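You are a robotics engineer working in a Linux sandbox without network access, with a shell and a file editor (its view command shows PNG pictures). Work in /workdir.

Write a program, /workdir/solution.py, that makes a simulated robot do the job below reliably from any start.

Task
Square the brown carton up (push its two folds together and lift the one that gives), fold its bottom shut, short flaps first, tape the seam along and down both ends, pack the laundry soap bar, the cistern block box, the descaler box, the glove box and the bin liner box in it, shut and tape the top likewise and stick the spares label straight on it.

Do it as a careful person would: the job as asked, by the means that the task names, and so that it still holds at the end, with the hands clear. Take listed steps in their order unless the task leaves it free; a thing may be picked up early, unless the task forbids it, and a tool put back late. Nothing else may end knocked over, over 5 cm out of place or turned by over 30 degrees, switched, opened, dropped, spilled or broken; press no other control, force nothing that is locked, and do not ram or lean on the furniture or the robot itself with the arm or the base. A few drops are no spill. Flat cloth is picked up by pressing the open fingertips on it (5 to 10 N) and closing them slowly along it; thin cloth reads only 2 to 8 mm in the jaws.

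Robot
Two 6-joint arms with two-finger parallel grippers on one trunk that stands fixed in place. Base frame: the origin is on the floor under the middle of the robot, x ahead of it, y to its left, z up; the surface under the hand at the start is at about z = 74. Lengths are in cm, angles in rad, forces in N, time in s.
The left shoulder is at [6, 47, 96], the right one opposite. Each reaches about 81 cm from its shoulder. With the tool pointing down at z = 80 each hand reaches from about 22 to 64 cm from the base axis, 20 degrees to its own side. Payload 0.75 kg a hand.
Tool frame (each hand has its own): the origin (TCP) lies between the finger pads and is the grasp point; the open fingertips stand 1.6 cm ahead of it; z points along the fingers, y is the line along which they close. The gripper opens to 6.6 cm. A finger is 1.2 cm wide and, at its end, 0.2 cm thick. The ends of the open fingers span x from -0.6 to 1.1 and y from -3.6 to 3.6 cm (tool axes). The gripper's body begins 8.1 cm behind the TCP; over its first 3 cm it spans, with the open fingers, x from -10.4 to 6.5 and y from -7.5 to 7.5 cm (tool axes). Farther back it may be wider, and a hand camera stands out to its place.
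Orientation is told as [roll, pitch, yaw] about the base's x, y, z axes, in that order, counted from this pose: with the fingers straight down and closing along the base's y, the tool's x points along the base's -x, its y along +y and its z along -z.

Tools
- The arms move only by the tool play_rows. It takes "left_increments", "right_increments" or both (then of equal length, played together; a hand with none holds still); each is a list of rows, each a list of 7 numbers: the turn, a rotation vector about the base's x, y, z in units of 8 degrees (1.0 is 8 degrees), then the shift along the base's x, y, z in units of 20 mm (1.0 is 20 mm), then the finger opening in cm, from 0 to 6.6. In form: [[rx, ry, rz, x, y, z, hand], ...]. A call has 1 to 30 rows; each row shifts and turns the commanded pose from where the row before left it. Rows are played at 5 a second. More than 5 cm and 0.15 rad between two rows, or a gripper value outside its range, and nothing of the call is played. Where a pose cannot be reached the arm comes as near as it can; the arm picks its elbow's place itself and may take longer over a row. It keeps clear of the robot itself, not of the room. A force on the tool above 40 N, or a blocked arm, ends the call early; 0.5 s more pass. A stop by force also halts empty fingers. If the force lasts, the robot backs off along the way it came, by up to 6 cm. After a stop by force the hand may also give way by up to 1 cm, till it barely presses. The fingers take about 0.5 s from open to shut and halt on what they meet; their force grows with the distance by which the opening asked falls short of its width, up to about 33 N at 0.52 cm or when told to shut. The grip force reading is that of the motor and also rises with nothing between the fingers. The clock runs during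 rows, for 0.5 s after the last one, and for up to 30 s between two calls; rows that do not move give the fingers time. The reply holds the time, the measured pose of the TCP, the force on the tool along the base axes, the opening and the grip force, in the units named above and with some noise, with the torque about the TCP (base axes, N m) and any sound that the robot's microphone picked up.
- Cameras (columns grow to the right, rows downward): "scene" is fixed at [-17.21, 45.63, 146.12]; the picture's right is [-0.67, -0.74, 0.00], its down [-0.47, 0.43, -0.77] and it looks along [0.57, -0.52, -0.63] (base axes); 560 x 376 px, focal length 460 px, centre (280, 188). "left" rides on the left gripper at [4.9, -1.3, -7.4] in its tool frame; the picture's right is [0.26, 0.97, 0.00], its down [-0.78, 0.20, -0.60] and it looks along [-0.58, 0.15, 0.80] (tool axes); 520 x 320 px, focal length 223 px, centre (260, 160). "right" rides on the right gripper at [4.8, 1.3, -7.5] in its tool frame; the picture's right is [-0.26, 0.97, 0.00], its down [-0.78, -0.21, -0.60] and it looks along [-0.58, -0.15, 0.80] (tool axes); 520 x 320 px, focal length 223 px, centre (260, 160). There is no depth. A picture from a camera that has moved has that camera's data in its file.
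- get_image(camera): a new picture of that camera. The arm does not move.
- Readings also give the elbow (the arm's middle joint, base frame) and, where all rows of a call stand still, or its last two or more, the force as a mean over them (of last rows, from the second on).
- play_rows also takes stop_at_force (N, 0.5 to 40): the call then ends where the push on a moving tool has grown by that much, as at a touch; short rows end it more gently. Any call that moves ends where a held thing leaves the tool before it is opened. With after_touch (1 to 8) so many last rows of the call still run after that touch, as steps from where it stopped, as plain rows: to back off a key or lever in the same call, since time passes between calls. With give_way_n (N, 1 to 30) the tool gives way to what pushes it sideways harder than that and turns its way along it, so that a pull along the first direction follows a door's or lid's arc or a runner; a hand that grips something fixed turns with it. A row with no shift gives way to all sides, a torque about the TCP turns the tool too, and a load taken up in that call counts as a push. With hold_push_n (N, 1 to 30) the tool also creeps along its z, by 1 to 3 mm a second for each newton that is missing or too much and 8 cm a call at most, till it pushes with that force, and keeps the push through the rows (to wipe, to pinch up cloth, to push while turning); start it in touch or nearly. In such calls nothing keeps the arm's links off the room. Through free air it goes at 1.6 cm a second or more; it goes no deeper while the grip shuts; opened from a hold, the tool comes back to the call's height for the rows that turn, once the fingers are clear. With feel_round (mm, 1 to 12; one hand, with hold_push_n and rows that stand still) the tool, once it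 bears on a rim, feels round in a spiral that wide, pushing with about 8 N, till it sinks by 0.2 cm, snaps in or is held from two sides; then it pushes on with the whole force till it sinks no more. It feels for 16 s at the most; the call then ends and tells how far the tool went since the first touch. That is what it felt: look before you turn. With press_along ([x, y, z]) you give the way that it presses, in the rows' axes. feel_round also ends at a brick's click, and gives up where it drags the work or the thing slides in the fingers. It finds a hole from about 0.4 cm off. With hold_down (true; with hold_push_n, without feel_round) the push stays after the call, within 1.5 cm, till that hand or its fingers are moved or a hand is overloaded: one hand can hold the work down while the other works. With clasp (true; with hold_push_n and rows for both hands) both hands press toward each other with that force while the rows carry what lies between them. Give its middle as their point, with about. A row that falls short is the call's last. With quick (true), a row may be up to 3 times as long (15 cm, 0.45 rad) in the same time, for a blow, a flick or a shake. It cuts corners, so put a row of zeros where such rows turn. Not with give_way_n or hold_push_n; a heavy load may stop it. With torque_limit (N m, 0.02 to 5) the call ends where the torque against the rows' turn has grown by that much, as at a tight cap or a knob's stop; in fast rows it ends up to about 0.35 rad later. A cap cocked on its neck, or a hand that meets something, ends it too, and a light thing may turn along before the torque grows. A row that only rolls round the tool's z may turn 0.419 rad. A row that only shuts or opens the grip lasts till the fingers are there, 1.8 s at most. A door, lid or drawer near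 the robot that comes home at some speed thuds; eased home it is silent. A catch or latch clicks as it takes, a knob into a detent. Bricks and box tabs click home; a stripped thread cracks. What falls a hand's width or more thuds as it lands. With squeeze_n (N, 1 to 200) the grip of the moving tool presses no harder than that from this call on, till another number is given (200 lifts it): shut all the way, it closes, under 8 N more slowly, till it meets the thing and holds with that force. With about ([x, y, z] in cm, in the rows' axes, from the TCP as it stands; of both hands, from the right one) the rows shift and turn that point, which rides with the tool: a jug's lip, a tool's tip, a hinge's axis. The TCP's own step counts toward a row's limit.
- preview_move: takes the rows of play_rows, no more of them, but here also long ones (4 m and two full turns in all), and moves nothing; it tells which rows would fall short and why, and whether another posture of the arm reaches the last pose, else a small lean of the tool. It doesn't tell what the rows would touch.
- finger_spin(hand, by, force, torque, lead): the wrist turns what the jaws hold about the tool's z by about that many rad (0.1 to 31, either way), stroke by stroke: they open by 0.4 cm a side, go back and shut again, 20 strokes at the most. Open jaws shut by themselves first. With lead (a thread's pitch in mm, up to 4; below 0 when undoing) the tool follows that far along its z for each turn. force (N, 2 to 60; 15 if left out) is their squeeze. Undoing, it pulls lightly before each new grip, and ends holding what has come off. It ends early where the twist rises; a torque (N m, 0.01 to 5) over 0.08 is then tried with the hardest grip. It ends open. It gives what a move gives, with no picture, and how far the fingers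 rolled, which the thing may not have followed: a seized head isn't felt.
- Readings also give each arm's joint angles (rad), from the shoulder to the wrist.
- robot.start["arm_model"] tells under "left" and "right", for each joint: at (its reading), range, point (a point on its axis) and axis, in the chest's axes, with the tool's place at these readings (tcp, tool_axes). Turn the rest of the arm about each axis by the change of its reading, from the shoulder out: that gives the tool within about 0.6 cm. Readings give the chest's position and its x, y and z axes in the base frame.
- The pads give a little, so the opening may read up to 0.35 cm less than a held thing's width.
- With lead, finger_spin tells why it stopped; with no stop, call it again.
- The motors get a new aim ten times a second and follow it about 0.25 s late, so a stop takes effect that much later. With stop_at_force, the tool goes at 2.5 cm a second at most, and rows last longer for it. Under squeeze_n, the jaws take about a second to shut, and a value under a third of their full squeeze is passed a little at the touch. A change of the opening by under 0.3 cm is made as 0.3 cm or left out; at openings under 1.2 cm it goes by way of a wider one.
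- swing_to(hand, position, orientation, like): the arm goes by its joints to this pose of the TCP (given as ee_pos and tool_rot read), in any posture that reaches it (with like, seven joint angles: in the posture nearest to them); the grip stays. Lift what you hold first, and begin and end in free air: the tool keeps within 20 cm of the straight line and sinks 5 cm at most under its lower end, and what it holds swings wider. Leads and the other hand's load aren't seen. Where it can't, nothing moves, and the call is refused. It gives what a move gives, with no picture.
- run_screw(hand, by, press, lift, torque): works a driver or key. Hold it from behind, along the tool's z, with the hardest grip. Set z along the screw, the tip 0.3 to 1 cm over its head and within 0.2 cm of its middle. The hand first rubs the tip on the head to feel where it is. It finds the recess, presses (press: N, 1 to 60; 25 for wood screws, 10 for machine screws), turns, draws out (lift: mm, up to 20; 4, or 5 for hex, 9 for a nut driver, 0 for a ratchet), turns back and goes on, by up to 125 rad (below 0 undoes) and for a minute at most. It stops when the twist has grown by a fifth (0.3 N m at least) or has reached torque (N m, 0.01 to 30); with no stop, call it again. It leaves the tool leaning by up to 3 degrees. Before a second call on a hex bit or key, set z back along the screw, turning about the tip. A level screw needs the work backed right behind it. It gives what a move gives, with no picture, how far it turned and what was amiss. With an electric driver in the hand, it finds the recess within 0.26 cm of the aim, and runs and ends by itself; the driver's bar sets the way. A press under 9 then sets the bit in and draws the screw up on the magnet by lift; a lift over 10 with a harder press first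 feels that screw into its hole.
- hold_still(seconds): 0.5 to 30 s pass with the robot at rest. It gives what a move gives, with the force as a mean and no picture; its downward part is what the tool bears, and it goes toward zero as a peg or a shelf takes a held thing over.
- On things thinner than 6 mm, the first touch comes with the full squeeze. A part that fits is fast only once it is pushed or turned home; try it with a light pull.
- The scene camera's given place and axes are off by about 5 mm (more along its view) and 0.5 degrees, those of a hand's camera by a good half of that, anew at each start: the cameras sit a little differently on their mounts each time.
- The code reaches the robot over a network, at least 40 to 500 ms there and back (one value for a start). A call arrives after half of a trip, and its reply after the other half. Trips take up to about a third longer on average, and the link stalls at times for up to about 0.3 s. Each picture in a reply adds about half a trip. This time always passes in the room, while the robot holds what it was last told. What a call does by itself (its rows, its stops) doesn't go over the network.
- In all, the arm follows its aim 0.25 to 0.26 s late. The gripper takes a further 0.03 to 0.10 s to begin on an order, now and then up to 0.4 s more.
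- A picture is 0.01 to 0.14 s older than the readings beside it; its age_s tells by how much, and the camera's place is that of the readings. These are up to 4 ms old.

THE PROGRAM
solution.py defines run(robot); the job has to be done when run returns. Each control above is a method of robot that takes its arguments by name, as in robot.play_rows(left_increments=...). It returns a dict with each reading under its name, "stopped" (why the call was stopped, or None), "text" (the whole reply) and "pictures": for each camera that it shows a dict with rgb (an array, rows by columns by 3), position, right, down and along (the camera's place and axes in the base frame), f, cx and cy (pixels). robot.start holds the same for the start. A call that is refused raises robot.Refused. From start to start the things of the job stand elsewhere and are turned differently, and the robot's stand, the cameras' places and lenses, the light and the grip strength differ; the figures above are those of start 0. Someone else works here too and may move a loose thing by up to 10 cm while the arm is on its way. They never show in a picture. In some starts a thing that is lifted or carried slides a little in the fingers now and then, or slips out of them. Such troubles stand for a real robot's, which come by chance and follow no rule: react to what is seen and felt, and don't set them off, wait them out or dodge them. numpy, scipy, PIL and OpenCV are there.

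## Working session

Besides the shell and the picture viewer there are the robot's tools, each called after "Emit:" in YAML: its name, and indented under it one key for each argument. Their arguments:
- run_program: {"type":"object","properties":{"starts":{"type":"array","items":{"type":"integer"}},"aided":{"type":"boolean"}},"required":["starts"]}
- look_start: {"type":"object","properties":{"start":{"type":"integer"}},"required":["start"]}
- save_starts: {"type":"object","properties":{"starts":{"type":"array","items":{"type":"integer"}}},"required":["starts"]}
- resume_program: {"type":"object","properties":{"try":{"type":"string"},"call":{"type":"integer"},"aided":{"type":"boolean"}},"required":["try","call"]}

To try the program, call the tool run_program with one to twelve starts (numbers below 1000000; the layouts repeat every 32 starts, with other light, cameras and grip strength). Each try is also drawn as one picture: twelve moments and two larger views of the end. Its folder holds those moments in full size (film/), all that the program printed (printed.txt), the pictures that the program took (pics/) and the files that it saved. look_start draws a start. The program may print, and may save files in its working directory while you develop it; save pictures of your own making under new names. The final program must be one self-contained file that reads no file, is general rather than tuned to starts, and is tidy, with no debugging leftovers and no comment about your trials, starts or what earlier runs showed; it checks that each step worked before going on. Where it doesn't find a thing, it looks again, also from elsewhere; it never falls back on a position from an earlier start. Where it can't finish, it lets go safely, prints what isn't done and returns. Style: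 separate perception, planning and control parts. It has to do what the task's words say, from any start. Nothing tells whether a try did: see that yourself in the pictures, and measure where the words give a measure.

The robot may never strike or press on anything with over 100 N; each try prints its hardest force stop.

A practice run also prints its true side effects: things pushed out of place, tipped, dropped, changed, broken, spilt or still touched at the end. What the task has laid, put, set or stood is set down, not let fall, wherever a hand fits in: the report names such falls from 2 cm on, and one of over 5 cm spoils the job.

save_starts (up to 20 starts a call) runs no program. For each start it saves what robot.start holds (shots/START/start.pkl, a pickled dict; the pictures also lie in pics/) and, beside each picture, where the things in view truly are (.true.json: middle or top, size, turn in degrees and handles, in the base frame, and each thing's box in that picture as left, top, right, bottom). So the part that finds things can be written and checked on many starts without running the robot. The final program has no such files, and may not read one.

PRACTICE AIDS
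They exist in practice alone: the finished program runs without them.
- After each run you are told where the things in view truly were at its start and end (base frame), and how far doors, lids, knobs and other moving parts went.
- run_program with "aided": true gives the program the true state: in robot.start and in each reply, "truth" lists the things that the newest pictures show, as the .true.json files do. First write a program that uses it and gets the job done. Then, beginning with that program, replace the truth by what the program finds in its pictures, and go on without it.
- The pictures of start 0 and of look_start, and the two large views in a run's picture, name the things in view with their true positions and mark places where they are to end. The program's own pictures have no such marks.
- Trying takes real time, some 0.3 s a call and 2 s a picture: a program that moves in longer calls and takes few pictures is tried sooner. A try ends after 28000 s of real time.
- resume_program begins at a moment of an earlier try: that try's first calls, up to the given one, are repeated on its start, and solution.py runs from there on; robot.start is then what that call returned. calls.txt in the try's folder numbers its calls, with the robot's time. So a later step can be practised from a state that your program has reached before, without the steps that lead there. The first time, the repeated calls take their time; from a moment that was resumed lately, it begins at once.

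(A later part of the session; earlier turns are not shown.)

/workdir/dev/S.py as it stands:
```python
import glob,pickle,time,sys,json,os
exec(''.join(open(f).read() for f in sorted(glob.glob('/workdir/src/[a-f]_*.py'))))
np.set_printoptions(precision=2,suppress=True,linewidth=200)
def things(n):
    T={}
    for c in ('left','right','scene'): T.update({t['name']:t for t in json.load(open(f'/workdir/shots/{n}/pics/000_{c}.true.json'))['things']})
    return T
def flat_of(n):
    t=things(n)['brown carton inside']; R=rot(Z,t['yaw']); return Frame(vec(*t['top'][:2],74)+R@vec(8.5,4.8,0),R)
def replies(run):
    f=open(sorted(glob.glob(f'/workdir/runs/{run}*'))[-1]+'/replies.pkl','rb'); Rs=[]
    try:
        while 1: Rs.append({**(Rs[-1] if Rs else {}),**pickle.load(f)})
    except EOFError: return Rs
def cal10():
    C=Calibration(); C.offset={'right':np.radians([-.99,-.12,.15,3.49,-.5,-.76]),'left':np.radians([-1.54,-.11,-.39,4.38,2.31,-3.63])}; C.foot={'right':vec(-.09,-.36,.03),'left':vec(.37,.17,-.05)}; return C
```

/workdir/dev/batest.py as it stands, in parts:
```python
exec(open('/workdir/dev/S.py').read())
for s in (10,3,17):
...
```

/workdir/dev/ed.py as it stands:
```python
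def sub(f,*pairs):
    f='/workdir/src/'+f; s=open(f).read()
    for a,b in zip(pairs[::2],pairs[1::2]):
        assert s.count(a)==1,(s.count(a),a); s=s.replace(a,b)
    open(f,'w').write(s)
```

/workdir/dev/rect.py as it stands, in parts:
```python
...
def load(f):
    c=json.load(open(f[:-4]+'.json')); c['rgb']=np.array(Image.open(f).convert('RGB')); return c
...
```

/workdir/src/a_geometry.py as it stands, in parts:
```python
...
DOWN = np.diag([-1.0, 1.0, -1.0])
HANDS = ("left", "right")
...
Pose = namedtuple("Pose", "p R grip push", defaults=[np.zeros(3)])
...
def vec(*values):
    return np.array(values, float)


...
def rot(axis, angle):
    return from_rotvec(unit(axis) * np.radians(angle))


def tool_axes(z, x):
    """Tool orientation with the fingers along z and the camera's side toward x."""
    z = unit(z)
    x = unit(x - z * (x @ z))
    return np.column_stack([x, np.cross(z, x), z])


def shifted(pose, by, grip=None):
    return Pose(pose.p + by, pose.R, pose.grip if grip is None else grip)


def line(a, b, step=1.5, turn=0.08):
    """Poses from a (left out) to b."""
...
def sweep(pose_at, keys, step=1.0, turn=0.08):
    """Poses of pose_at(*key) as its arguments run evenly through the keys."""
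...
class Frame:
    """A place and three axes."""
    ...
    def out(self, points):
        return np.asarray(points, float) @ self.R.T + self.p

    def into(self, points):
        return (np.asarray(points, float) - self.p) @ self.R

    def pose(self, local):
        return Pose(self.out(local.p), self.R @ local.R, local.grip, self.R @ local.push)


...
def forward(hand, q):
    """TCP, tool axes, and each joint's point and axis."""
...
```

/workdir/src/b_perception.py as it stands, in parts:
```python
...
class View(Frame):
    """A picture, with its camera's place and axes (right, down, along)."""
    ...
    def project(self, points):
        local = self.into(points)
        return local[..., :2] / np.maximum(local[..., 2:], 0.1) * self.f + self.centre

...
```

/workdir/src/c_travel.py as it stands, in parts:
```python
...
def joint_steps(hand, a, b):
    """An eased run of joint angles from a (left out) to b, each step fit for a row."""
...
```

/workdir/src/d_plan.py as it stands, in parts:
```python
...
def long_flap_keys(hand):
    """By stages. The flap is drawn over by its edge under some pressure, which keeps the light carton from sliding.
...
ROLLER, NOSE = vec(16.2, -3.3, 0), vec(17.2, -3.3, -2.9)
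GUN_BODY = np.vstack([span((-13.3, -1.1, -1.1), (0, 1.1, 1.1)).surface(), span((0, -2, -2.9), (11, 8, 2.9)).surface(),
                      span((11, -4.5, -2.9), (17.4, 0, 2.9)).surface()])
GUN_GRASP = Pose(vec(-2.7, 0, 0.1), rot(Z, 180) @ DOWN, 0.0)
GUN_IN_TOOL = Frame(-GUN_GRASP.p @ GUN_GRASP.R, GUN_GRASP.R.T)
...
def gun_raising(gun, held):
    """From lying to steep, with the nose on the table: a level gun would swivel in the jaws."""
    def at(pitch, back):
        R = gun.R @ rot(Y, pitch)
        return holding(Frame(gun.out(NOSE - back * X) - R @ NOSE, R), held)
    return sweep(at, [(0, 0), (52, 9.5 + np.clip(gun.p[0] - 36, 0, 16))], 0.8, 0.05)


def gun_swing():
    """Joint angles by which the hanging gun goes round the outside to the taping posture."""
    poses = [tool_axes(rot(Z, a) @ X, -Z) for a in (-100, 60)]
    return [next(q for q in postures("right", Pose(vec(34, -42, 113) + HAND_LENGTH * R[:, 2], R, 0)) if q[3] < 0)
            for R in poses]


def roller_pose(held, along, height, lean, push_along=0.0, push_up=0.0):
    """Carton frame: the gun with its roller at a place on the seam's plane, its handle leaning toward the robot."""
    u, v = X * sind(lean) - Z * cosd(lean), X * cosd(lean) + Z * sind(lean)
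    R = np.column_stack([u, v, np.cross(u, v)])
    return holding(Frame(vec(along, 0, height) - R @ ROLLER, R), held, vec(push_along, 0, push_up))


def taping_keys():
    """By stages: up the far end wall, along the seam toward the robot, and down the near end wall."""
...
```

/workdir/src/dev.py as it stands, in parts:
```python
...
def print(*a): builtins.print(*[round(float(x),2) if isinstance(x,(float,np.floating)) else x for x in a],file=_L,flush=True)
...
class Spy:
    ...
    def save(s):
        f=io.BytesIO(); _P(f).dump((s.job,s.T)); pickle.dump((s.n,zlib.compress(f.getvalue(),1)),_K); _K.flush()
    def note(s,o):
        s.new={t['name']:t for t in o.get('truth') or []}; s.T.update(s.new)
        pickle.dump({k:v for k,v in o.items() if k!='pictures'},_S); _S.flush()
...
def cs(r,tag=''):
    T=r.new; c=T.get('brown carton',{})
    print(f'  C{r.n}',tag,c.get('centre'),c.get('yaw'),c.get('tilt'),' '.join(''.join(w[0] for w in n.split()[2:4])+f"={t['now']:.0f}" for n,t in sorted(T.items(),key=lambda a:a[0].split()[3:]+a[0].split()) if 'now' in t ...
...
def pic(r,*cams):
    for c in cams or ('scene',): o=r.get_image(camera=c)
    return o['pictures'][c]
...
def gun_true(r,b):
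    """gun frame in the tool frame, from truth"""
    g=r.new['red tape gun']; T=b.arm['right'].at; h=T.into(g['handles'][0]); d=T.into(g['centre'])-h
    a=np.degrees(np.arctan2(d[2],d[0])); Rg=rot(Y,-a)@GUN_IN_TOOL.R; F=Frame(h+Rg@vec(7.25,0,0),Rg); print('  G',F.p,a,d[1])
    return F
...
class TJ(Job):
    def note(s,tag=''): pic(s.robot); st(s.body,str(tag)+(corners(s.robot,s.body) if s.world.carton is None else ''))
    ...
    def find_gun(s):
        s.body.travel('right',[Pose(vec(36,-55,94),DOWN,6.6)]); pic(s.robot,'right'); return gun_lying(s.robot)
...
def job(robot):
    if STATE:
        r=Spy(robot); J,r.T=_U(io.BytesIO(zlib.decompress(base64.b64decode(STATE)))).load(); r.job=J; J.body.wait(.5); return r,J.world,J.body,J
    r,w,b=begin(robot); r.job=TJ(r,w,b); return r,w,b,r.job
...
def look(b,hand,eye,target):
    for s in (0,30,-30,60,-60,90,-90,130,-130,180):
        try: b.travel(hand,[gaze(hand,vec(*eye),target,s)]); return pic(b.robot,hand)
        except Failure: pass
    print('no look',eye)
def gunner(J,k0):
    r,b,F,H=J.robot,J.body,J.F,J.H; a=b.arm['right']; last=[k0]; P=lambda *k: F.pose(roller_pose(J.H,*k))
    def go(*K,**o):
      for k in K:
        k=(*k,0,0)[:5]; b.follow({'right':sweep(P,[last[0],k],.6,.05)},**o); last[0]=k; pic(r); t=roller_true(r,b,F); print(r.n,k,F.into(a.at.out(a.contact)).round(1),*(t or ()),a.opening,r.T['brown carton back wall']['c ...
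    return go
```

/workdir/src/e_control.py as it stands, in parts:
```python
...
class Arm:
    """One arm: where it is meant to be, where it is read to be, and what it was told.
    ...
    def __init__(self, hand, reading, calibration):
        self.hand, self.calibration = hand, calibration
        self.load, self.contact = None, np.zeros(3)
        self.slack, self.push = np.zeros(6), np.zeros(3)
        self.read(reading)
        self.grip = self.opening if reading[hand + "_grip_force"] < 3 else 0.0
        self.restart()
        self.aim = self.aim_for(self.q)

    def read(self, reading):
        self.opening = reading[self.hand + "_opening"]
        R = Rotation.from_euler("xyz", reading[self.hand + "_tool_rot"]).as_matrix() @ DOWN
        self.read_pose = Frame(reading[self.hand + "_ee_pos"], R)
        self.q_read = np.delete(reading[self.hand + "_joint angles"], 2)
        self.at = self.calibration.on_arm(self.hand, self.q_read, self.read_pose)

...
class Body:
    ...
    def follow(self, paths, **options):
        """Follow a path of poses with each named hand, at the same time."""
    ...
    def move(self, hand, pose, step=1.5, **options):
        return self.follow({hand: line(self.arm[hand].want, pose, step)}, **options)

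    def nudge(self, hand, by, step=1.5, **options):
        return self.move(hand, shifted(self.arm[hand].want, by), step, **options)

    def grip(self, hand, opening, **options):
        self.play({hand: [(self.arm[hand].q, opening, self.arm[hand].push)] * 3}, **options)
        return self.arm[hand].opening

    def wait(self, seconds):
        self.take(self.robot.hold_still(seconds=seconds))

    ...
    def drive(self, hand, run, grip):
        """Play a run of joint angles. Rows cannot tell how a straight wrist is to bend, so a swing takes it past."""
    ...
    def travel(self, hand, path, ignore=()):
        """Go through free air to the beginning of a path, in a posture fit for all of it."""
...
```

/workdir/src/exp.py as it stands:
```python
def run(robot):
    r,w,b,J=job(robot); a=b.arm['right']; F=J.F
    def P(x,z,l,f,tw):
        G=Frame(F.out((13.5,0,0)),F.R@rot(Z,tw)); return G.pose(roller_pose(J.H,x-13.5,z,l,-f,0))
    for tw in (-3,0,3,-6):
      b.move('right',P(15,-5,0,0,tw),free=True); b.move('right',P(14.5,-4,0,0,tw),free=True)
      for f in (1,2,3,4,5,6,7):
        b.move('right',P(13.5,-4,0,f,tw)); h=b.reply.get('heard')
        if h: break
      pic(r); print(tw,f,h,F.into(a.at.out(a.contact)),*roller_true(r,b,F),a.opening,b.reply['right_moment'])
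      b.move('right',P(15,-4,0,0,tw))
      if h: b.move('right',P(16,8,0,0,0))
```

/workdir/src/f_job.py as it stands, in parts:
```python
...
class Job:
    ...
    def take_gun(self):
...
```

```bash
cd /workdir && dev/l 120
```

```text
/workdir/runs/067_start10 179 343.6 s play_rows
  ! 149 ['heard: rip']
-3 1 rip [13.51  0.15 -3.74] [13.7  0.3 -3.8] 1 2.17 [-0.19, -0.26, -0.1]
  ! 152 ['heard: snap']
  ! 158 ['heard: rip']
0 4 rip [13.18  0.2  -4.64] [13.7  0.1 -4.7] 1 2.17 [-0.05, -0.66, -0.29]
  ! 161 ['heard: snap']
  ! 167 ['heard: rip']
3 4 rip [13.14  0.2  -3.65] [13.6  0.2 -3.7] 2 2.17 [-0.08, -0.72, -0.06]
  ! 170 ['heard: snap']
  ! 176 ['heard: rip']
-6 4 rip [13.    0.57 -3.82] [13.7  0.4 -4. ] 2 2.17 [-0.15, -0.71, -0.15]
  ! 179 ['heard: snap']
```

```bash
cd /workdir && python3 - <<'E'
exec(open('/workdir/dev/S.py').read())
for run,o,ks in (('062',124,(144,146,148,150,152,174,176,178,180,182)),('063',177,(178,179,181,183,185)),('067',145,(147,148,149,150,153,154,155,156,157,158,159,163,164,165,166,167))):
  R=replies(run); print(run,[(k,R[k-o]['right_moment'][1]) for k in ks])
E
dev/b 062 145 <<'E'
def run(robot):
    r,w,b,J=job(robot); a=b.arm['right']; F=J.F
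    def P(x,z,l,f,tw):
        G=Frame(F.out((13.5,0,0)),F.R@rot(Z,tw)); return G.pose(roller_pose(J.H,x-13.5,z,l,-f,0))
    for tw,l,z in ((0,0,-4),(-3,0,-4),(-2,0,-4),(-2,-12,-4),(-2,10,-4),(-2,0,-6),(-2,0,-2)):
      b.move('right',P(15,z-1,l,0,tw),free=True); b.move('right',P(14.5,z,l,0,tw),free=True); m=[b.reply['right_moment'][1]]
      for f in np.arange(-1,7,.7):
        b.move('right',P(13.5,z,l,f,tw)); h=b.reply.get('heard'); m.append(b.reply['right_moment'][1])
        if h: break
      print(tw,l,z,f,h,m)
      b.move('right',P(15,-4,l,0,tw))
      if h: b.move('right',P(16,10,0,0,0))
E
```

```text
062 [(144, 0.1), (146, 0.12), (148, -0.64), (150, -0.61), (152, -0.63), (174, 0.32), (176, 0.62), (178, 0.8), (180, 0.86), (182, 0.78)]
063 [(178, 0.62), (179, 0.78), (181, 0.51), (183, 0.52), (185, 0.35)]
067 [(147, 0.05), (148, 0.1), (149, -0.26), (150, -0.26), (153, 0.01), (154, 0.08), (155, -0.24), (156, -0.41), (157, -0.55), (158, -0.66), (159, -0.66), (163, 0.13), (164, -0.24), (165, -0.32), (166, -0.54), (167, -0.72)]
```

Emit:
resume_program:
  try: "062_start10"
  call: 145
  aided: true

```text
start 10: the program ran to its end; ended at 395 s after 84 calls; force stops 0; side effects: sp carton back bottom is still touched; sp gun is still touched; sp carton front bottom is still touched; picture: runs/068_start10/film.png
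truly, at the start (base frame, cm): brown carton middle [38.3, -12.6, 74.2], turned -81.0 degrees; laundry soap bar middle [36.8, 33.6, 75.7], turned 66.0 degrees; brown carton inside top [33.6, -13.3, 82.8], turned -81.0 degrees; cistern block box middle [28.8, 13.2, 75.5], turned -10.0 degrees; descaler box middle [25.2, 26.7, 75.8], turned -92.0 degrees; glove box middle [28.2, -46.0, 75.9], turned 1.0 degrees; bin liner box middle [47.2, -48.7, 76.0], turned 1.0 degrees; spares label middle [44.1, 13.5, 81.5], turned -108.0 degrees; brown carton back bottom flap middle [31.3, -30.8, 75.2], turned to 0.0 degrees (shut 90.0, open 0.0); brown carton back wall middle [40.9, -29.3, 75.2], turned to 178.0 degrees (shut 90.0, open 0.0); brown carton front bottom flap middle [28.7, -14.0, 74.2], turned to 0.0 degrees (shut 90.0, open 0.0); brown carton left bottom flap middle [28.6, -10.5, 74.9], turned to 0.0 degrees (shut 90.0, open 0.0); brown carton left wall middle [37.7, -9.1, 74.9], turned to 2.0 degrees (shut 90.0, open 0.0); brown carton back top flap middle [50.4, -27.9, 75.2], turned to 0.0 degrees (shut 90.0, open 0.0); brown carton front top flap middle [47.8, -11.1, 74.2], turned to 0.0 degrees (shut 90.0, open 0.0); brown carton left top flap middle [46.9, -7.7, 74.9], turned to 0.0 degrees (shut 90.0, open 0.0)
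truly, at the end (base frame, cm): laundry soap bar middle [36.8, 33.6, 75.7], turned 66.0 degrees; brown carton inside top [34.9, -6.5, 92.6], turned 180.0 degrees; cistern block box middle [28.8, 13.2, 75.5], turned -10.0 degrees; descaler box middle [25.2, 26.7, 75.8], turned -92.0 degrees; glove box middle [28.2, -46.0, 75.9], turned 1.0 degrees; bin liner box middle [47.2, -48.7, 76.0], turned 1.0 degrees; spares label middle [44.0, 13.8, 81.5], turned -110.0 degrees; brown carton right bottom flap middle [26.8, -6.6, 92.8], turned to 90.0 degrees (shut 90.0, open 0.0); red tape gun middle [56.0, -7.2, 117.9], turned 20.0 degrees; brown carton back bottom flap middle [34.3, -10.9, 93.2], turned to 90.3 degrees (shut 90.0, open 0.0); brown carton right wall middle [22.5, -6.4, 87.9], turned to 87.9 degrees (shut 90.0, open 0.0); brown carton front bottom flap middle [35.0, -2.2, 93.3], turned to 89.5 degrees (shut 90.0, open 0.0); brown carton back wall middle [34.3, -15.2, 87.9], turned to 92.1 degrees (shut 90.0, open 0.0); brown carton left bottom flap middle [42.5, -6.4, 92.8], turned to 90.0 degrees (shut 90.0, open 0.0); brown carton right top flap middle [22.5, -6.4, 78.7], turned to 0.1 degrees (shut 90.0, open 0.0); brown carton back top flap middle [34.3, -15.2, 78.3], turned to 0.4 degrees (shut 90.0, open 0.0)
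truly, parts that move: brown carton back bottom flap turns from 90 (shut) to 0 (open) degrees: 0 at the start, 0 to 90.3 on the way, 90.3 at the end; brown carton back wall turns from 90 (shut) to 0 (open) degrees: 178 at the start, 92.1 to 178 on the way, 92.1 at the end; brown carton front bottom flap turns from 90 (shut) to 0 (open) degrees: 0 at the start, 0 to 89.5 on the way, 89.5 at the end; brown carton left bottom flap turns from 90 (shut) to 0 (open) degrees: 0 at the start, 0 to 90 on the way, 90 at the end; brown carton left wall turns from 90 (shut) to 0 (open) degrees: 2 at the start, 2 to 2 on the way, 2 at the end; brown carton back top flap turns from 90 (shut) to 0 (open) degrees: 0 at the start, 0 to 0.4 on the way, 0.4 at the end; brown carton front top flap turns from 90 (shut) to 0 (open) degrees: 0 at the start, 0 to 0 on the way, 0 at the end; brown carton left top flap turns from 90 (shut) to 0 (open) degrees: 0 at the start, 0 to 0 on the way, 0 at the end
```

```bash
cd /workdir && dev/l 120 | grep -v '!'
```

```text
/workdir/runs/068_start10 229 395.3 s play_rows
0 0 -4 4.6 rip [0.1, 0.09, 0.0, -0.06, -0.19, -0.36, -0.39, -0.56, -0.65, -0.79]
-3 0 -4 0.4 rip [0.11, 0.07, 0.13, 0.08]
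-2 0 -4 3.9 rip [0.14, 0.06, 0.08, 0.12, 0.02, -0.26, -0.49, -0.5, -0.73]
-2 -12 -4 3.9 rip [0.0, 0.0, 0.0, -0.08, -0.16, -0.48, -0.45, -0.66, -0.7]
-2 10 -4 3.9 rip [0.17, 0.13, 0.12, 0.04, -0.01, -0.24, -0.35, -0.49, -0.68]
-2 0 -6 6.7 None [0.13, 0.08, 0.06, 0.04, -0.22, -0.26, -0.45, -0.57, -0.7, -0.74, -0.87, -0.81, -0.88]
-2 0 -2 3.9 rip [0.13, 0.05, 0.01, 0.02, -0.11, -0.26, -0.36, -0.49, -0.65]
```

```bash
cd /workdir && PYTHONPATH=dev python3 - <<'E'
from ed import sub
sub('d_plan.py','push_along=0.0, push_up=0.0):','push_along=0.0, push_up=0.0, twist=0.0):','R = np.column_stack([u, v, np.cross(u, v)])','R = rot(Z, twist) @ np.column_stack([u, v, np.cross(u, v)])')
sub('dev.py',"k=(*k,0,0)[:5]; b.follow({'right':sweep(P,[last[0],k],.6,.05)},**o)","k=(*k,0,0,0)[:6]; b.follow({'right':sweep(P,[(*last[0],0)[:6],k],.6,.05 if k[5]==(*last[0],0)[5] else .026)},**o)")
E
dev/b 062 145 <<'E'
def run(robot):
    r,w,b,J=job(robot); go=gunner(J,(15,-4,10,0,0)); F=J.F; L='left'
    go((14.5,-5,5,0,0,2),(13.5,-5,5,-2,0,2),(13.5,-5,5,-2,0,-6),(13.5,-3.5,5,-2,1,2),(13.5,-2,5,-2,1,-6),(13.5,-.5,5,-2,1,2),(13.5,0,5,-2,1,-6))
    go((13.5,2,0,0,3),(12,2.6,0,-1,2),(11.5,1.6,0,-1,-4),(7,1.6,-8,-2,-5),(1,1.6,-8,-2,-5))
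    b.follow({L:[F.pose(p) for p in sweep(partial(long_flap_pose,L),long_flap_keys(L)['aside'])]}); J.note()
    go((-6,1.6,-5,-2,-5),(-10,1.6,10,-1,-4),(-10.5,1.6,40,0,-4),(-12,1.5,55,-1,-3),(-13.2,1.1,55,0,-2),(-13.5,0,55,2,-2,2),(-13.5,-1,55,2,-1,-6),(-13.5,-2.5,55,2,-1,2),(-13.5,-4,55,2,-1,-6),(-13.5,-5,55,2,-1,2))
    go((-17,-5,55),(-18,8,40)); cs(r)
    b.nudge(L,5*Z); look(b,L,(53,8,100),F.out((12,0,-3)))
E
```

```text
(no output)
```

Emit:
resume_program:
  try: "062_start10"
  call: 145
  aided: true

```text
start 10: the program ran to its end; ended at 378 s after 54 calls; force stops 0; side effects: sp gun is still touched; picture: runs/069_start10/film.png
truly, at the start (base frame, cm): brown carton middle [38.3, -12.6, 74.2], turned -81.0 degrees; laundry soap bar middle [36.8, 33.6, 75.7], turned 66.0 degrees; brown carton inside top [33.6, -13.3, 82.8], turned -81.0 degrees; cistern block box middle [28.8, 13.2, 75.5], turned -10.0 degrees; descaler box middle [25.2, 26.7, 75.8], turned -92.0 degrees; glove box middle [28.2, -46.0, 75.9], turned 1.0 degrees; bin liner box middle [47.2, -48.7, 76.0], turned 1.0 degrees; spares label middle [44.1, 13.5, 81.5], turned -108.0 degrees; brown carton back bottom flap middle [31.3, -30.8, 75.2], turned to 0.0 degrees (shut 90.0, open 0.0); brown carton back wall middle [40.9, -29.3, 75.2], turned to 178.0 degrees (shut 90.0, open 0.0); brown carton front bottom flap middle [28.7, -14.0, 74.2], turned to 0.0 degrees (shut 90.0, open 0.0); brown carton left bottom flap middle [28.6, -10.5, 74.9], turned to 0.0 degrees (shut 90.0, open 0.0); brown carton left wall middle [37.7, -9.1, 74.9], turned to 2.0 degrees (shut 90.0, open 0.0); brown carton back top flap middle [50.4, -27.9, 75.2], turned to 0.0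 degrees (shut 90.0, open 0.0); brown carton front top flap middle [47.8, -11.1, 74.2], turned to 0.0 degrees (shut 90.0, open 0.0); brown carton left top flap middle [46.9, -7.7, 74.9], turned to 0.0 degrees (shut 90.0, open 0.0)
truly, at the end (base frame, cm): brown carton middle [35.2, 2.3, 87.9], turned 179.0 degrees; laundry soap bar middle [36.8, 33.6, 75.7], turned 66.0 degrees; brown carton inside top [35.0, -6.4, 92.6], turned 179.0 degrees; cistern block box middle [28.8, 13.2, 75.5], turned -10.0 degrees; descaler box middle [25.2, 26.7, 75.8], turned -92.0 degrees; glove box middle [28.2, -46.0, 75.9], turned 1.0 degrees; bin liner box middle [47.2, -48.7, 76.0], turned 1.0 degrees; spares label middle [44.0, 13.8, 81.5], turned -110.0 degrees; red tape gun middle [11.5, -6.0, 115.2], turned -1.0 degrees; brown carton left bottom flap middle [42.6, -6.4, 92.8], turned to 90.0 degrees (shut 90.0, open 0.0); brown carton left wall middle [46.9, -6.6, 87.9], turned to 87.9 degrees (shut 90.0, open 0.0); brown carton front bottom flap middle [35.1, -2.0, 93.2], turned to 90.3 degrees (shut 90.0, open 0.0); brown carton left top flap middle [46.9, -6.6, 78.7], turned to -0.1 degrees (shut 90.0, open 0.0); brown carton back bottom flap middle [34.3, -10.7, 93.2], turned to 90.2 degrees (shut 90.0, open 0.0); label feeder middle [46.4, 12.9, 77.7], turned -110.0 degrees; brown carton front top flap middle [35.2, 2.2, 78.3], turned to 1.4 degrees (shut 90.0, open 0.0)
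truly, parts that move: brown carton back bottom flap turns from 90 (shut) to 0 (open) degrees: 0 at the start, 0 to 90.3 on the way, 90.2 at the end; brown carton back wall turns from 90 (shut) to 0 (open) degrees: 178 at the start, 92.1 to 178 on the way, 92.1 at the end; brown carton front bottom flap turns from 90 (shut) to 0 (open) degrees: 0 at the start, 0 to 90.3 on the way, 90.3 at the end; brown carton left bottom flap turns from 90 (shut) to 0 (open) degrees: 0 at the start, 0 to 90 on the way, 90 at the end; brown carton left wall turns from 90 (shut) to 0 (open) degrees: 2 at the start, 2 to 87.9 on the way, 87.9 at the end; brown carton back top flap turns from 90 (shut) to 0 (open) degrees: 0 at the start, -0.2 to 0.3 on the way, -0.2 at the end; brown carton front top flap turns from 90 (shut) to 0 (open) degrees: 0 at the start, 0 to 1.4 on the way, 1.4 at the end; brown carton left top flap turns from 90 (shut) to 0 (open) degrees: 0 at the start, -0.1 to 0 on the way, -0.1 at the end
```

```bash
cd /workdir && dev/l 75; dev/v 3 1 -3:
```

```text
/workdir/runs/069_start10 199 378.4 s get_image
148 (14.5, -5, 5, 0, 0, 2) [14.7  0.  -5. ] [14.7  0.1 -5. ] 5 2.17 [34.3, 
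150 (13.5, -5, 5, -2, 0, 2) [13.5  0.1 -5.9] [13.7  0.1 -6. ] 6 2.17 [34.3,
152 (13.5, -5, 5, -2, 0, -6) [13.5  0.  -5.9] [13.5  0.1 -5.8] 5 2.17 [34.3
154 (13.5, -3.5, 5, -2, 1, 2) [13.5  0.3 -3.3] [13.8  0.3 -3.3] 7 2.17 [34.
156 (13.5, -2, 5, -2, 1, -6) [13.5  0.2 -2.7] [13.7  0.  -2.7] 6 2.17 [34.3
158 (13.5, -0.5, 5, -2, 1, 2) [13.4  0.4 -0.4] [13.6  0.3 -0.4] 6 2.17 [34.
160 (13.5, 0, 5, -2, 1, -6) [13.4  0.3 -0.8] [13.7  0.3 -0.8] 6 2.17 [34.3,
162 (13.5, 2, 0, 0, 3, 0) [13.7  0.1  2.5] [14.   0.1  2.5] 1 2.17 [34.3, -
164 (12, 2.6, 0, -1, 2, 0) [11.4  0.6  2. ] [11.7  0.6  2. ] -1 2.17 [34.3,
  ! 165 ['heard: rip']
166 (11.5, 1.6, 0, -1, -4, 0) [11.1  0.5  1.6] [11.2  0.4  1.6] -1 2.17 [34
  ! 167 ['heard: rip']
168 (7, 1.6, -8, -2, -5, 0) [5.9 0.8 1.6] [6.  0.7 1.5] -10 2.17 [34.3, -15
  ! 169 ['heard: rip, rip']
170 (1, 1.6, -8, -2, -5, 0) [-0.2  0.6  1.6] [-0.3  0.7  1.6] -10 2.17 [34.
  C172  l[-0.1 -0.2 -0.3] r[-0.6  0.7 -0.3] None None None bb=90 fb=90 rb=9
  ! 173 ['heard: rip, rip']
174 (-6, 1.6, -5, -2, -5, 0) [-6.9  0.5  1.6] [-6.9  0.3  1.6] -7 2.17 [34.
  ! 175 ['heard: rip, rip']
176 (-10, 1.6, 10, -1, -4, 0) [-10.3   0.2   1.6] [-10.3   0.2   1.6] 9 2.1
178 (-10.5, 1.6, 40, 0, -4, 0) [-10.4  -0.1   1.6] [-10.5  -0.    1.6] 40 2
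180 (-12, 1.5, 55, -1, -3, 0) [-13.3   0.2   0.6] [-13.2   0.    0.7] 53 2.
182 (-13.2, 1.1, 55, 0, -2, 0) [-13.7  -0.    0.2] [-13.6  -0.3   0.3] 53 2
184 (-13.5, 0, 55, 2, -2, 2) [-13.6  -0.2  -0.8] [-13.6  -0.3  -0.8] 53 2.1
186 (-13.5, -1, 55, 2, -1, -6) [-13.5   0.1  -1.5] [-13.6   0.1  -1.4] 53 2
188 (-13.5, -2.5, 55, 2, -1, 2) [-13.5   0.1  -2.8] [-13.7   0.   -3. ] 53 
190 (-13.5, -4, 55, 2, -1, -6) [-13.5   0.1  -4.3] [-13.7   0.1  -4.4] 53 2
192 (-13.5, -5, 55, 2, -1, 2) [-13.5   0.1  -5.2] [-13.6   0.   -5.2] 54 2.
194 (-17, -5, 55, 0, 0, 0) [-17.1   0.3  -5. ] [-17.3   0.1  -5. ] 54 2.17 
  ! 195 ['heard: snap']
196 (-18, 8, 40, 0, 0, 0) [-18.    0.3   8.2] [-18.2   0.3   8.1] 39 2.17 [
  C196  None None None bb=90 fb=90 lb=90 rb=90 bw=92
/workdir/runs/069_start10 3
```

View /workdir/v/a.png

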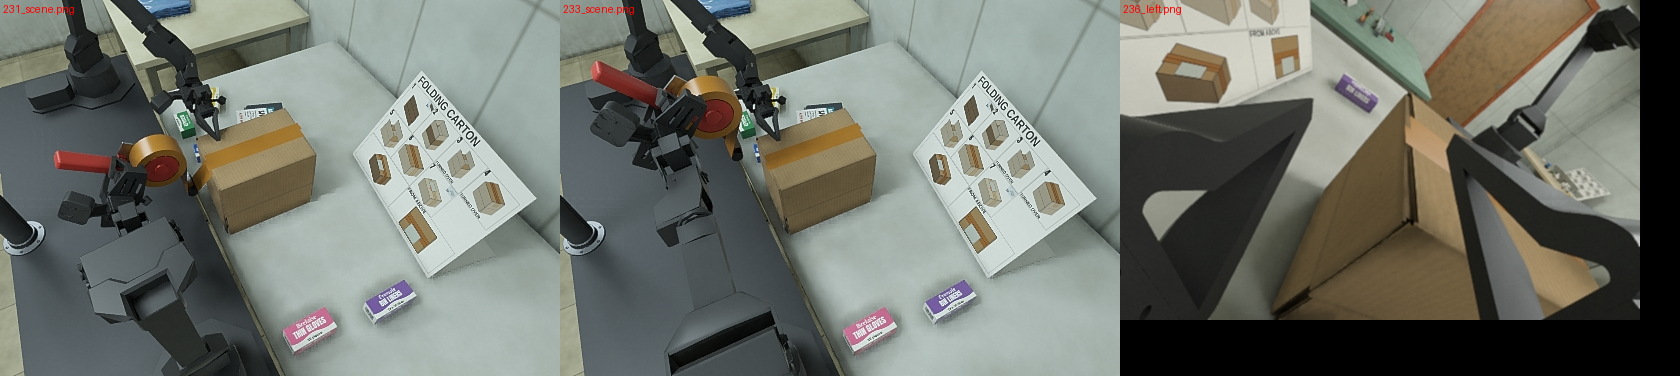

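```bash
cd /workdir && PYTHONPATH=dev python3 - <<'E'
from ed import sub
sub('d_plan.py','push_along=0.0, push_up=0.0, twist=0.0):','push_along=0.0, push_up=0.0):','R = rot(Z, twist) @ np.column_stack([u, v, np.cross(u, v)])','R = np.column_stack([u, v, np.cross(u, v)])',
'GUN_GRASP = Pose(vec(-2.7, 0, 0.1), rot(Z, 180) @ DOWN, 0.0)','GUN_GRASP = Pose(vec(-1.7, 0, -1.1), tool_axes(rot(Y, -15) @ -Z, X), 0.0)')
sub('dev.py',"k=(*k,0,0,0)[:6]; b.follow({'right':sweep(P,[(*last[0],0)[:6],k],.6,.05 if k[5]==(*last[0],0)[5] else .026)},**o)","k=(*k,0,0)[:5]; b.follow({'right':sweep(P,[last[0],k],.4,.05)},**o)",
"a.opening,r.T['brown carton back wall']['centre'])\n    return go","a.opening,b.reply['right_moment'][1],r.T['brown carton back wall']['centre'])\n    return go",
"Rg=rot(Y,-a)@GUN_IN_TOOL.R;","Rg=rot(Y,-a)@(rot(Z,180)@DOWN).T;","print('  G',F.p,a,d[1])","print('  G',F.out(ROLLER)-GUN_IN_TOOL.out(ROLLER),a,d[1])")
E
dev/b 062 127 <<'E'
def run(robot):
    r,w,b,J=job(robot); R,L='right','left'; a=b.arm[R]; F=J.F
    J.take_gun(); pic(r,R); gun_true(r,b); H=J.H=GUN_IN_TOOL; a.contact=H.out(ROLLER); K=taping_keys()
    b.travel(R,[F.pose(p) for p in sweep(partial(roller_pose,H),sum(K.values(),[]))],ignore=['red tape gun']); go=gunner(J,K['reach'][0])
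    go((15.5,-3,0),(15,-4,0),free=True)
    go((13.5,-4.3,-3),(13.5,-4.3,-3,-6,0),(13.5,-2.5,-3,-6,1),(13.5,-.3,-3,-6,1),(13.5,0,-3,-1,1),(13.5,2,0,0,3),(12,2.6,0,-1,2),(11.5,1.6,0,0,-6),(7,1.6,-8,-1,-6),(1,1.6,-8,-1,-6))
    b.follow({L:[F.pose(p) for p in sweep(partial(long_flap_pose,L),long_flap_keys(L)['aside'])]}); J.note()
    go((-6,1.6,-5,-1,-6),(-11.2,1.6,5,-1,-6),(-11.2,1.6,20,0,-2),(-11.5,1.6,58,0,-1),(-13.2,1.1,58,0,-1),(-13.5,0,58,2,-1),(-13.5,-.5,60,7,-1),(-13.5,-2.5,60,7,-1),(-13.5,-4.5,60,7,-1),(-17,-5,55),(-18,8,40)); pic(r,R); gun_true(r,b)
    b.nudge(L,5*Z); look(b,L,(53,8,100),F.out((12,0,-3)))
E
```

```text
(no output)
```

Emit:
resume_program:
  try: "062_start10"
  call: 127
  aided: true

```text
start 10: the program ran to its end; ended at 385 s after 71 calls; force stops 0; side effects: sp gun is still touched; picture: runs/070_start10/film.png
truly, at the start (base frame, cm): brown carton middle [38.3, -12.6, 74.2], turned -81.0 degrees; laundry soap bar middle [36.8, 33.6, 75.7], turned 66.0 degrees; brown carton inside top [33.6, -13.3, 82.8], turned -81.0 degrees; cistern block box middle [28.8, 13.2, 75.5], turned -10.0 degrees; descaler box middle [25.2, 26.7, 75.8], turned -92.0 degrees; glove box middle [28.2, -46.0, 75.9], turned 1.0 degrees; bin liner box middle [47.2, -48.7, 76.0], turned 1.0 degrees; spares label middle [44.1, 13.5, 81.5], turned -108.0 degrees; brown carton back bottom flap middle [31.3, -30.8, 75.2], turned to 0.0 degrees (shut 90.0, open 0.0); brown carton back wall middle [40.9, -29.3, 75.2], turned to 178.0 degrees (shut 90.0, open 0.0); brown carton front bottom flap middle [28.7, -14.0, 74.2], turned to 0.0 degrees (shut 90.0, open 0.0); brown carton left bottom flap middle [28.6, -10.5, 74.9], turned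 to 0.0 degrees (shut 90.0, open 0.0); brown carton left wall middle [37.7, -9.1, 74.9], turned to 2.0 degrees (shut 90.0, open 0.0); brown carton back top flap middle [50.4, -27.9, 75.2], turned to 0.0 degrees (shut 90.0, open 0.0); brown carton front top flap middle [47.8, -11.1, 74.2], turned to 0.0 degrees (shut 90.0, open 0.0); brown carton left top flap middle [46.9, -7.7, 74.9], turned to 0.0 degrees (shut 90.0, open 0.0)
truly, at the end (base frame, cm): brown carton middle [34.6, 2.5, 87.9], turned -179.0 degrees; laundry soap bar middle [36.8, 33.6, 75.7], turned 66.0 degrees; brown carton inside top [34.8, -6.2, 92.6], turned -179.0 degrees; cistern block box middle [28.8, 13.2, 75.5], turned -10.0 degrees; descaler box middle [25.2, 26.7, 75.8], turned -92.0 degrees; glove box middle [28.2, -46.0, 75.9], turned 1.0 degrees; bin liner box middle [47.2, -48.7, 76.0], turned 1.0 degrees; spares label middle [44.0, 13.8, 81.5], turned -110.0 degrees; red tape gun middle [11.5, -6.0, 115.6], turned -4.0 degrees; brown carton left wall middle [46.6, -6.0, 87.9], turned to 87.9 degrees (shut 90.0, open 0.0); brown carton left bottom flap middle [42.3, -5.9, 92.8], turned to 90.0 degrees (shut 90.0, open 0.0); brown carton front bottom flap middle [34.7, -1.8, 93.2], turned to 90.3 degrees (shut 90.0, open 0.0); brown carton left top flap middle [46.6, -6.0, 78.7], turned to -0.1 degrees (shut 90.0, open 0.0); brown carton back bottom flap middle [34.2, -10.6, 93.2], turned to 90.2 degrees (shut 90.0, open 0.0); label feeder middle [46.4, 12.9, 77.7], turned -110.0 degrees; brown carton front top flap middle [34.6, 2.4, 78.3], turned to 1.7 degrees (shut 90.0, open 0.0)
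truly, parts that move: brown carton back bottom flap turns from 90 (shut) to 0 (open) degrees: 0 at the start, 0 to 90.3 on the way, 90.2 at the end; brown carton back wall turns from 90 (shut) to 0 (open) degrees: 178 at the start, 92.1 to 178 on the way, 92.1 at the end; brown carton front bottom flap turns from 90 (shut) to 0 (open) degrees: 0 at the start, 0 to 90.3 on the way, 90.3 at the end; brown carton left bottom flap turns from 90 (shut) to 0 (open) degrees: 0 at the start, 0 to 90 on the way, 90 at the end; brown carton left wall turns from 90 (shut) to 0 (open) degrees: 2 at the start, 2 to 87.9 on the way, 87.9 at the end; brown carton back top flap turns from 90 (shut) to 0 (open) degrees: 0 at the start, -0.2 to 1.4 on the way, 0.5 at the end; brown carton front top flap turns from 90 (shut) to 0 (open) degrees: 0 at the start, 0 to 1.7 on the way, 1.7 at the end; brown carton left top flap turns from 90 (shut) to 0 (open) degrees: 0 at the start, -0.1 to 0 on the way, -0.1 at the end
```

```bash
cd /workdir && dev/l 95; dev/v 4 .8 -4:
```

```text
/workdir/runs/070_start10 198 384.8 s get_image
  G [ 0.13  0.02 -0.54] 12.3 -1.8
146 (15.5, -3, 0, 0, 0) [15.5 -0.2 -3.2] [15.6 -1.  -3.2] 0 2.17 -0.04 [34.3, -15.2, 87.9]
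148 (15, -4, 0, 0, 0) [14.9 -0.1 -4.7] [15.2 -0.9 -4.7] 0 2.17 0.11 [34.3, -15.2, 87.9]
150 (13.5, -4.3, -3, 0, 0) [13.5  0.  -4.6] [13.8 -0.9 -4.6] -2 2.17 -0.02 [34.3, -15.2, 87.9]
  ! 151 ['heard: rip']
152 (13.5, -4.3, -3, -6, 0) [11.8  1.1 -4.5] [13.6  0.1 -4.8] 2 2.28 -0.95 [34.3, -15.1, 87.9]
  ! 153 ['heard: rip']
154 (13.5, -2.5, -3, -6, 1) [11.4  1.  -2.6] [13.6  0.  -3.1] 3 2.32 -0.82 [34.3, -15.1, 87.9]
  ! 155 ['heard: rip']
156 (13.5, -0.3, -3, -6, 1) [11.4  1.1 -0.4] [13.5  0.  -0.9] 2 2.32 -0.72 [34.3, -15.1, 87.9]
158 (13.5, 0, -3, -1, 1) [12.9  0.3 -0. ] [13.4  0.3 -0.4] -2 2.2 -0.01 [34.3, -15.1, 87.9]
160 (13.5, 2, 0, 0, 3) [13.5  0.2  2.2] [13.7  0.3  2. ] 0 2.17 0.24 [34.3, -15.1, 87.9]
162 (12, 2.6, 0, -1, 2) [11.4  0.7  2.8] [11.8  0.7  2.5] 0 2.17 0.04 [34.3, -15.1, 87.9]
  ! 163 ['heard: rip']
164 (11.5, 1.6, 0, 0, -6) [11.4  0.4  1.9] [11.4  0.5  1.7] 0 2.17 0.39 [34.3, -15.1, 87.9]
  ! 165 ['heard: rip']
166 (7, 1.6, -8, -1, -6) [6.9 0.2 1.9] [6.9 0.2 1.6] -8 2.17 0.17 [34.3, -15.1, 87.9]
  ! 167 ['heard: rip, rip, rip']
168 (1, 1.6, -8, -1, -6) [0.8 0.1 1.8] [0.8 0.  1.6] -8 2.17 0.3 [34.3, -15.1, 87.9]
  C170  l[-0.1 -0.1 -0.3] r[-0.4  0.3  0.2] None None None bb=90 fb=90 rb=90 bw=92
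  ! 171 ['heard: rip, rip, rip, rip']
172 (-6, 1.6, -5, -1, -6) [-6.4  0.1  1.8] [-6.4  0.2  1.6] -5 2.17 0.27 [34.2, -15.1, 87.9]
  ! 173 ['heard: rip']
174 (-11.2, 1.6, 5, -1, -6) [-11.8   0.1   1.8] [-11.7   0.1   1.6] 5 2.17 0.24 [34.2, -15.1, 8
176 (-11.2, 1.6, 20, 0, -2) [-11.4   0.1   2.1] [-11.3   0.2   1.9] 20 2.17 0.15 [34.2, -15.1, 
179 (-11.5, 1.6, 58, 0, -1) [-12.1   0.2   2. ] [-11.9   0.3   1.9] 57 2.17 0.26 [34.2, -15.1, 
181 (-13.2, 1.1, 58, 0, -1) [-13.7   0.1   1.6] [-13.5   0.1   1.5] 57 2.17 0.26 [34.2, -15.1, 
  ! 182 ['heard: rip']
183 (-13.5, 0, 58, 2, -1) [-13.5   0.3   1.2] [-13.2   0.3   1.2] 59 2.17 0.44 [34.3, -15.1, 87
185 (-13.5, -0.5, 60, 7, -1) [-10.2  -0.8   1.6] [-9.9 -0.7  1.6] 64 2.17 0.35 [34.3, -15.1, 87
  ! 186 ['heard: rip']
187 (-13.5, -2.5, 60, 7, -1) [-9.5 -0.6  1.4] [-9.1 -0.9  1.7] 69 2.17 -0.44 [34.3, -15.1, 87.9
189 (-13.5, -4.5, 60, 7, -1) [-9.3 -0.4  0.3] [-8.5 -0.8  1.6] 76 2.24 -0.84 [34.3, -15.1, 87.9
  ! 190 ['heard: rip']
191 (-17, -5, 55, 0, 0) [-17.4   0.2  -3.8] [-17.7  -0.4  -4.5] 52 2.24 0.3 [34.3, -15.1, 87.9]
  ! 193 ['heard: snap']
194 (-18, 8, 40, 0, 0) [-18.1   0.4   9. ] [-18.6  -0.4   8.4] 38 2.24 0.2 [34.3, -15.1, 87.9]
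  G [ 0.44 -0.2  -0.51] 12.41 -1.32
/workdir/runs/070_start10 4
```

```bash
cd /workdir && python3 - <<'E'
exec(open('/workdir/dev/S.py').read())
for d in sorted(glob.glob('runs/*/replies.pkl')):
    n=d.split('/')[1]
    if n.endswith('start10') and n[:3] not in('070',): continue
    R=replies(n); print(n,[max(r[h+'_grip_force'] for r in R) for h in HANDS],end='; ')
E
dev/b 062 127 <<'E'
def run(robot):
    global GUN_IN_TOOL
    r,w,b,J=job(robot); R,L='right','left'; a=b.arm[R]; F=J.F; ig=['red tape gun']
    for phi,z,u in ((0,.1,-2),(0,-.6,-2),(20,-.3,-1.7),(40,-.2,-1.7)):
        G=Pose(vec(u,0,z),tool_axes(rot(Y,-phi)@-Z,X),0.); H=GUN_IN_TOOL=Frame(-G.p@G.R,G.R.T)
        g=J.find_gun(); print(phi,z,g.p,g.yaw); up=gun_raising(g,H)
        b.travel(R,[shifted(up[0],8*Z,5)]+up); b.move(R,shifted(up[0],0,5)); b.grip(R,0); b.follow({R:up}); b.nudge(R,8*Z); a.load=H.out(GUN_BODY); a.contact=H.out(ROLLER)
        st_=[a.q]+gun_swing(); drv=lambda s:b.drive(R,[q for u,v in zip(s,s[1:]) for q in joint_steps(R,u,v)],0); drv(st_)
        P=lambda *k:F.pose(roller_pose(H,*k))
        b.travel(R,sweep(P,[(17,5,5),(15,-8,5),(0,2,0),(-13.6,-4,60)]),ignore=ig); b.move(R,P(15.5,-9,3),free=True); b.move(R,P(15,-8,3),free=True); o=[]
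        for f in (2,3,4,5,6,7):
            b.move(R,P(13.5,-8,3,-f,0)); b.wait(1); o.append(f"{f}:{F.into(a.at.out(a.contact))[0]:.1f}/{a.opening}/{b.reply['right_moment'][1]}")
        print('  ',*o); b.move(R,P(15.5,-8,3)); b.move(R,P(17,5,5)); pic(r,R); gun_true(r,b)
        b.travel(R,[Pose(*forward(R,st_[-1])[:2],0)],ignore=ig); drv([a.q]+st_[1::-1]); b.move(R,shifted(up[-1],3*Z),free=True); b.follow({R:up[::-1]}); b.grip(R,5); a.load=None; b.nudge(R,8*Z)
    g=J.find_gun(); print(g.p,g.yaw)
E
```

```text
039_start3 [10.3, 33.1]; 040_start17 [0.2, 0.2]; 040_start3 [0.2, 0.2]; 070_start10 [26.0, 33.5]; 
```

Emit:
resume_program:
  try: "062_start10"
  call: 127
  aided: true

```text
start 10: the program ran to its end; ended at 596 s after 135 calls; force stops 0; side effects: sp carton back bottom is still touched; sp gun is still touched; sp carton front bottom is still touched; picture: runs/071_start10/film.png
truly, at the start (base frame, cm): brown carton middle [38.3, -12.6, 74.2], turned -81.0 degrees; laundry soap bar middle [36.8, 33.6, 75.7], turned 66.0 degrees; brown carton inside top [33.6, -13.3, 82.8], turned -81.0 degrees; cistern block box middle [28.8, 13.2, 75.5], turned -10.0 degrees; descaler box middle [25.2, 26.7, 75.8], turned -92.0 degrees; glove box middle [28.2, -46.0, 75.9], turned 1.0 degrees; bin liner box middle [47.2, -48.7, 76.0], turned 1.0 degrees; spares label middle [44.1, 13.5, 81.5], turned -108.0 degrees; brown carton back bottom flap middle [31.3, -30.8, 75.2], turned to 0.0 degrees (shut 90.0, open 0.0); brown carton back wall middle [40.9, -29.3, 75.2], turned to 178.0 degrees (shut 90.0, open 0.0); brown carton front bottom flap middle [28.7, -14.0, 74.2], turned to 0.0 degrees (shut 90.0, open 0.0); brown carton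 left bottom flap middle [28.6, -10.5, 74.9], turned to 0.0 degrees (shut 90.0, open 0.0); brown carton left wall middle [37.7, -9.1, 74.9], turned to 2.0 degrees (shut 90.0, open 0.0); brown carton back top flap middle [50.4, -27.9, 75.2], turned to 0.0 degrees (shut 90.0, open 0.0); brown carton front top flap middle [47.8, -11.1, 74.2], turned to 0.0 degrees (shut 90.0, open 0.0); brown carton left top flap middle [46.9, -7.7, 74.9], turned to 0.0 degrees (shut 90.0, open 0.0)
truly, at the end (base frame, cm): laundry soap bar middle [36.8, 33.6, 75.7], turned 66.0 degrees; brown carton inside top [34.6, -6.4, 92.6], turned -179.0 degrees; descaler box middle [25.2, 26.7, 75.8], turned -92.0 degrees; glove box middle [28.2, -46.0, 75.9], turned 1.0 degrees; bin liner box middle [47.2, -48.7, 76.0], turned 1.0 degrees; spares label middle [44.0, 13.8, 81.5], turned -110.0 degrees; brown carton right bottom flap middle [26.5, -6.7, 92.8], turned to 90.0 degrees (shut 90.0, open 0.0); red tape gun middle [46.3, -23.6, 109.5], turned 61.0 degrees; brown carton back bottom flap middle [34.1, -10.8, 93.2], turned to 90.3 degrees (shut 90.0, open 0.0); brown carton right wall middle [22.1, -6.7, 87.9], turned to 88.0 degrees (shut 90.0, open 0.0); brown carton front bottom flap middle [34.5, -2.0, 93.3], turned to 89.4 degrees (shut 90.0, open 0.0); brown carton back wall middle [34.2, -15.1, 87.9], turned to 92.0 degrees (shut 90.0, open 0.0); brown carton left bottom flap middle [42.2, -6.1, 92.8], turned to 90.0 degrees (shut 90.0, open 0.0); brown carton right top flap middle [22.2, -6.6, 78.7], turned to 0.1 degrees (shut 90.0, open 0.0); brown carton back top flap middle [34.2, -15.0, 78.3], turned to 1.4 degrees (shut 90.0, open 0.0); label feeder middle [46.4, 12.9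, 77.7], turned -110.0 degrees
truly, parts that move: brown carton back bottom flap turns from 90 (shut) to 0 (open) degrees: 0 at the start, 0 to 90.3 on the way, 90.3 at the end; brown carton back wall turns from 90 (shut) to 0 (open) degrees: 178 at the start, 92 to 178 on the way, 92 at the end; brown carton front bottom flap turns from 90 (shut) to 0 (open) degrees: 0 at the start, 0 to 89.5 on the way, 89.4 at the end; brown carton left bottom flap turns from 90 (shut) to 0 (open) degrees: 0 at the start, 0 to 90 on the way, 90 at the end; brown carton left wall turns from 90 (shut) to 0 (open) degrees: 2 at the start, 2 to 2 on the way, 2 at the end; brown carton back top flap turns from 90 (shut) to 0 (open) degrees: 0 at the start, -0.1 to 1.6 on the way, 1.4 at the end; brown carton front top flap turns from 90 (shut) to 0 (open) degrees: 0 at the start, 0 to 0 on the way, 0 at the end; brown carton left top flap turns from 90 (shut) to 0 (open) degrees: 0 at the start, 0 to 0 on the way, 0 at the end
```

```bash
cd /workdir && dev/l 170
```

```text
/workdir/runs/071_start10 262 596.3 s play_rows
0 0.1 [ 42.25 -62.05  76.9 ] 2.0
   2:13.4/2.17/-0.32 3:13.4/2.17/-0.47 4:13.2/2.17/-0.59 5:12.8/2.2/-0.76 6:12.3/2.24/-0.82 7:11.5/2.24/-0.91
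  G [ 0.33  0.07 -0.41] -0.18 -1.89
0 -0.6 [ 42.45 -61.95  76.9 ] 2.0
   2:13.0/2.17/-0.3 3:12.9/2.17/-0.47 4:12.9/2.17/-0.57 5:12.7/2.2/-0.75 6:12.2/2.2/-0.89 7:11.6/2.24/-0.94
  G [ 0.43 -0.03  0.16] 0.81 -1.76
20 -0.3 [ 42.64 -61.72  76.9 ] 3.0
   2:13.1/2.17/-0.3 3:13.0/2.17/-0.52 4:12.9/2.17/-0.73 5:12.6/2.2/-0.88 6:11.8/2.24/-0.95 7:11.1/2.32/-0.94
  G [ 0.17 -0.03  0.51] 21.56 -1.7
40 -0.2 [ 42.74 -61.62  76.9 ] 3.0
EXC Failure('the right arm finds no way to where it has to go') [('run', 1111), ('travel', 861)]
```

```bash
cd /workdir && python3 - <<'E'
exec(open('/workdir/dev/S.py').read())
from PIL import Image
C=cal10(); out=[]
for run,n,k in (('063',222,7),('066',255,4),('066',273,22)):
    r=replies(run)[k]; j=json.load(open(f'runs/{run}_start10/pics/{n}_scene.json')); j['rgb']=np.array(Image.open(f'runs/{run}_start10/pics/{n}_scene.png').convert('RGB')); v=View('scene',j,None)
    T=Arm('right',r,C).at; c=v.project(T.out((0,0,-8))).astype(int)-70; c=np.maximum(c,0); s=4
    im=cv2.resize(v.rgb[c[1]:c[1]+140,c[0]:c[0]+140],None,fx=s,fy=s,interpolation=cv2.INTER_CUBIC); im=(255*(im/255.)**.5).astype(np.uint8)
    for lo,hi in (((-2.5, -7.5, -9.9), (2.5, 7.5, -7.4)),):
        P=np.array([[(lo,hi)[i>>a&1][a] for a in range(3)] for i in range(8)]); px=((v.project(T.out(P))-c+.5)*s).astype(int)
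        for i in range(8):
            for a in range(3):
                if not i>>a&1: cv2.line(im,tuple(px[i]),tuple(px[i|1<<a]),(255,255,0),1)
    out.append(im)
Image.fromarray(np.hstack(out)).save('v/a.png')
E
```

```text
(no output)
```

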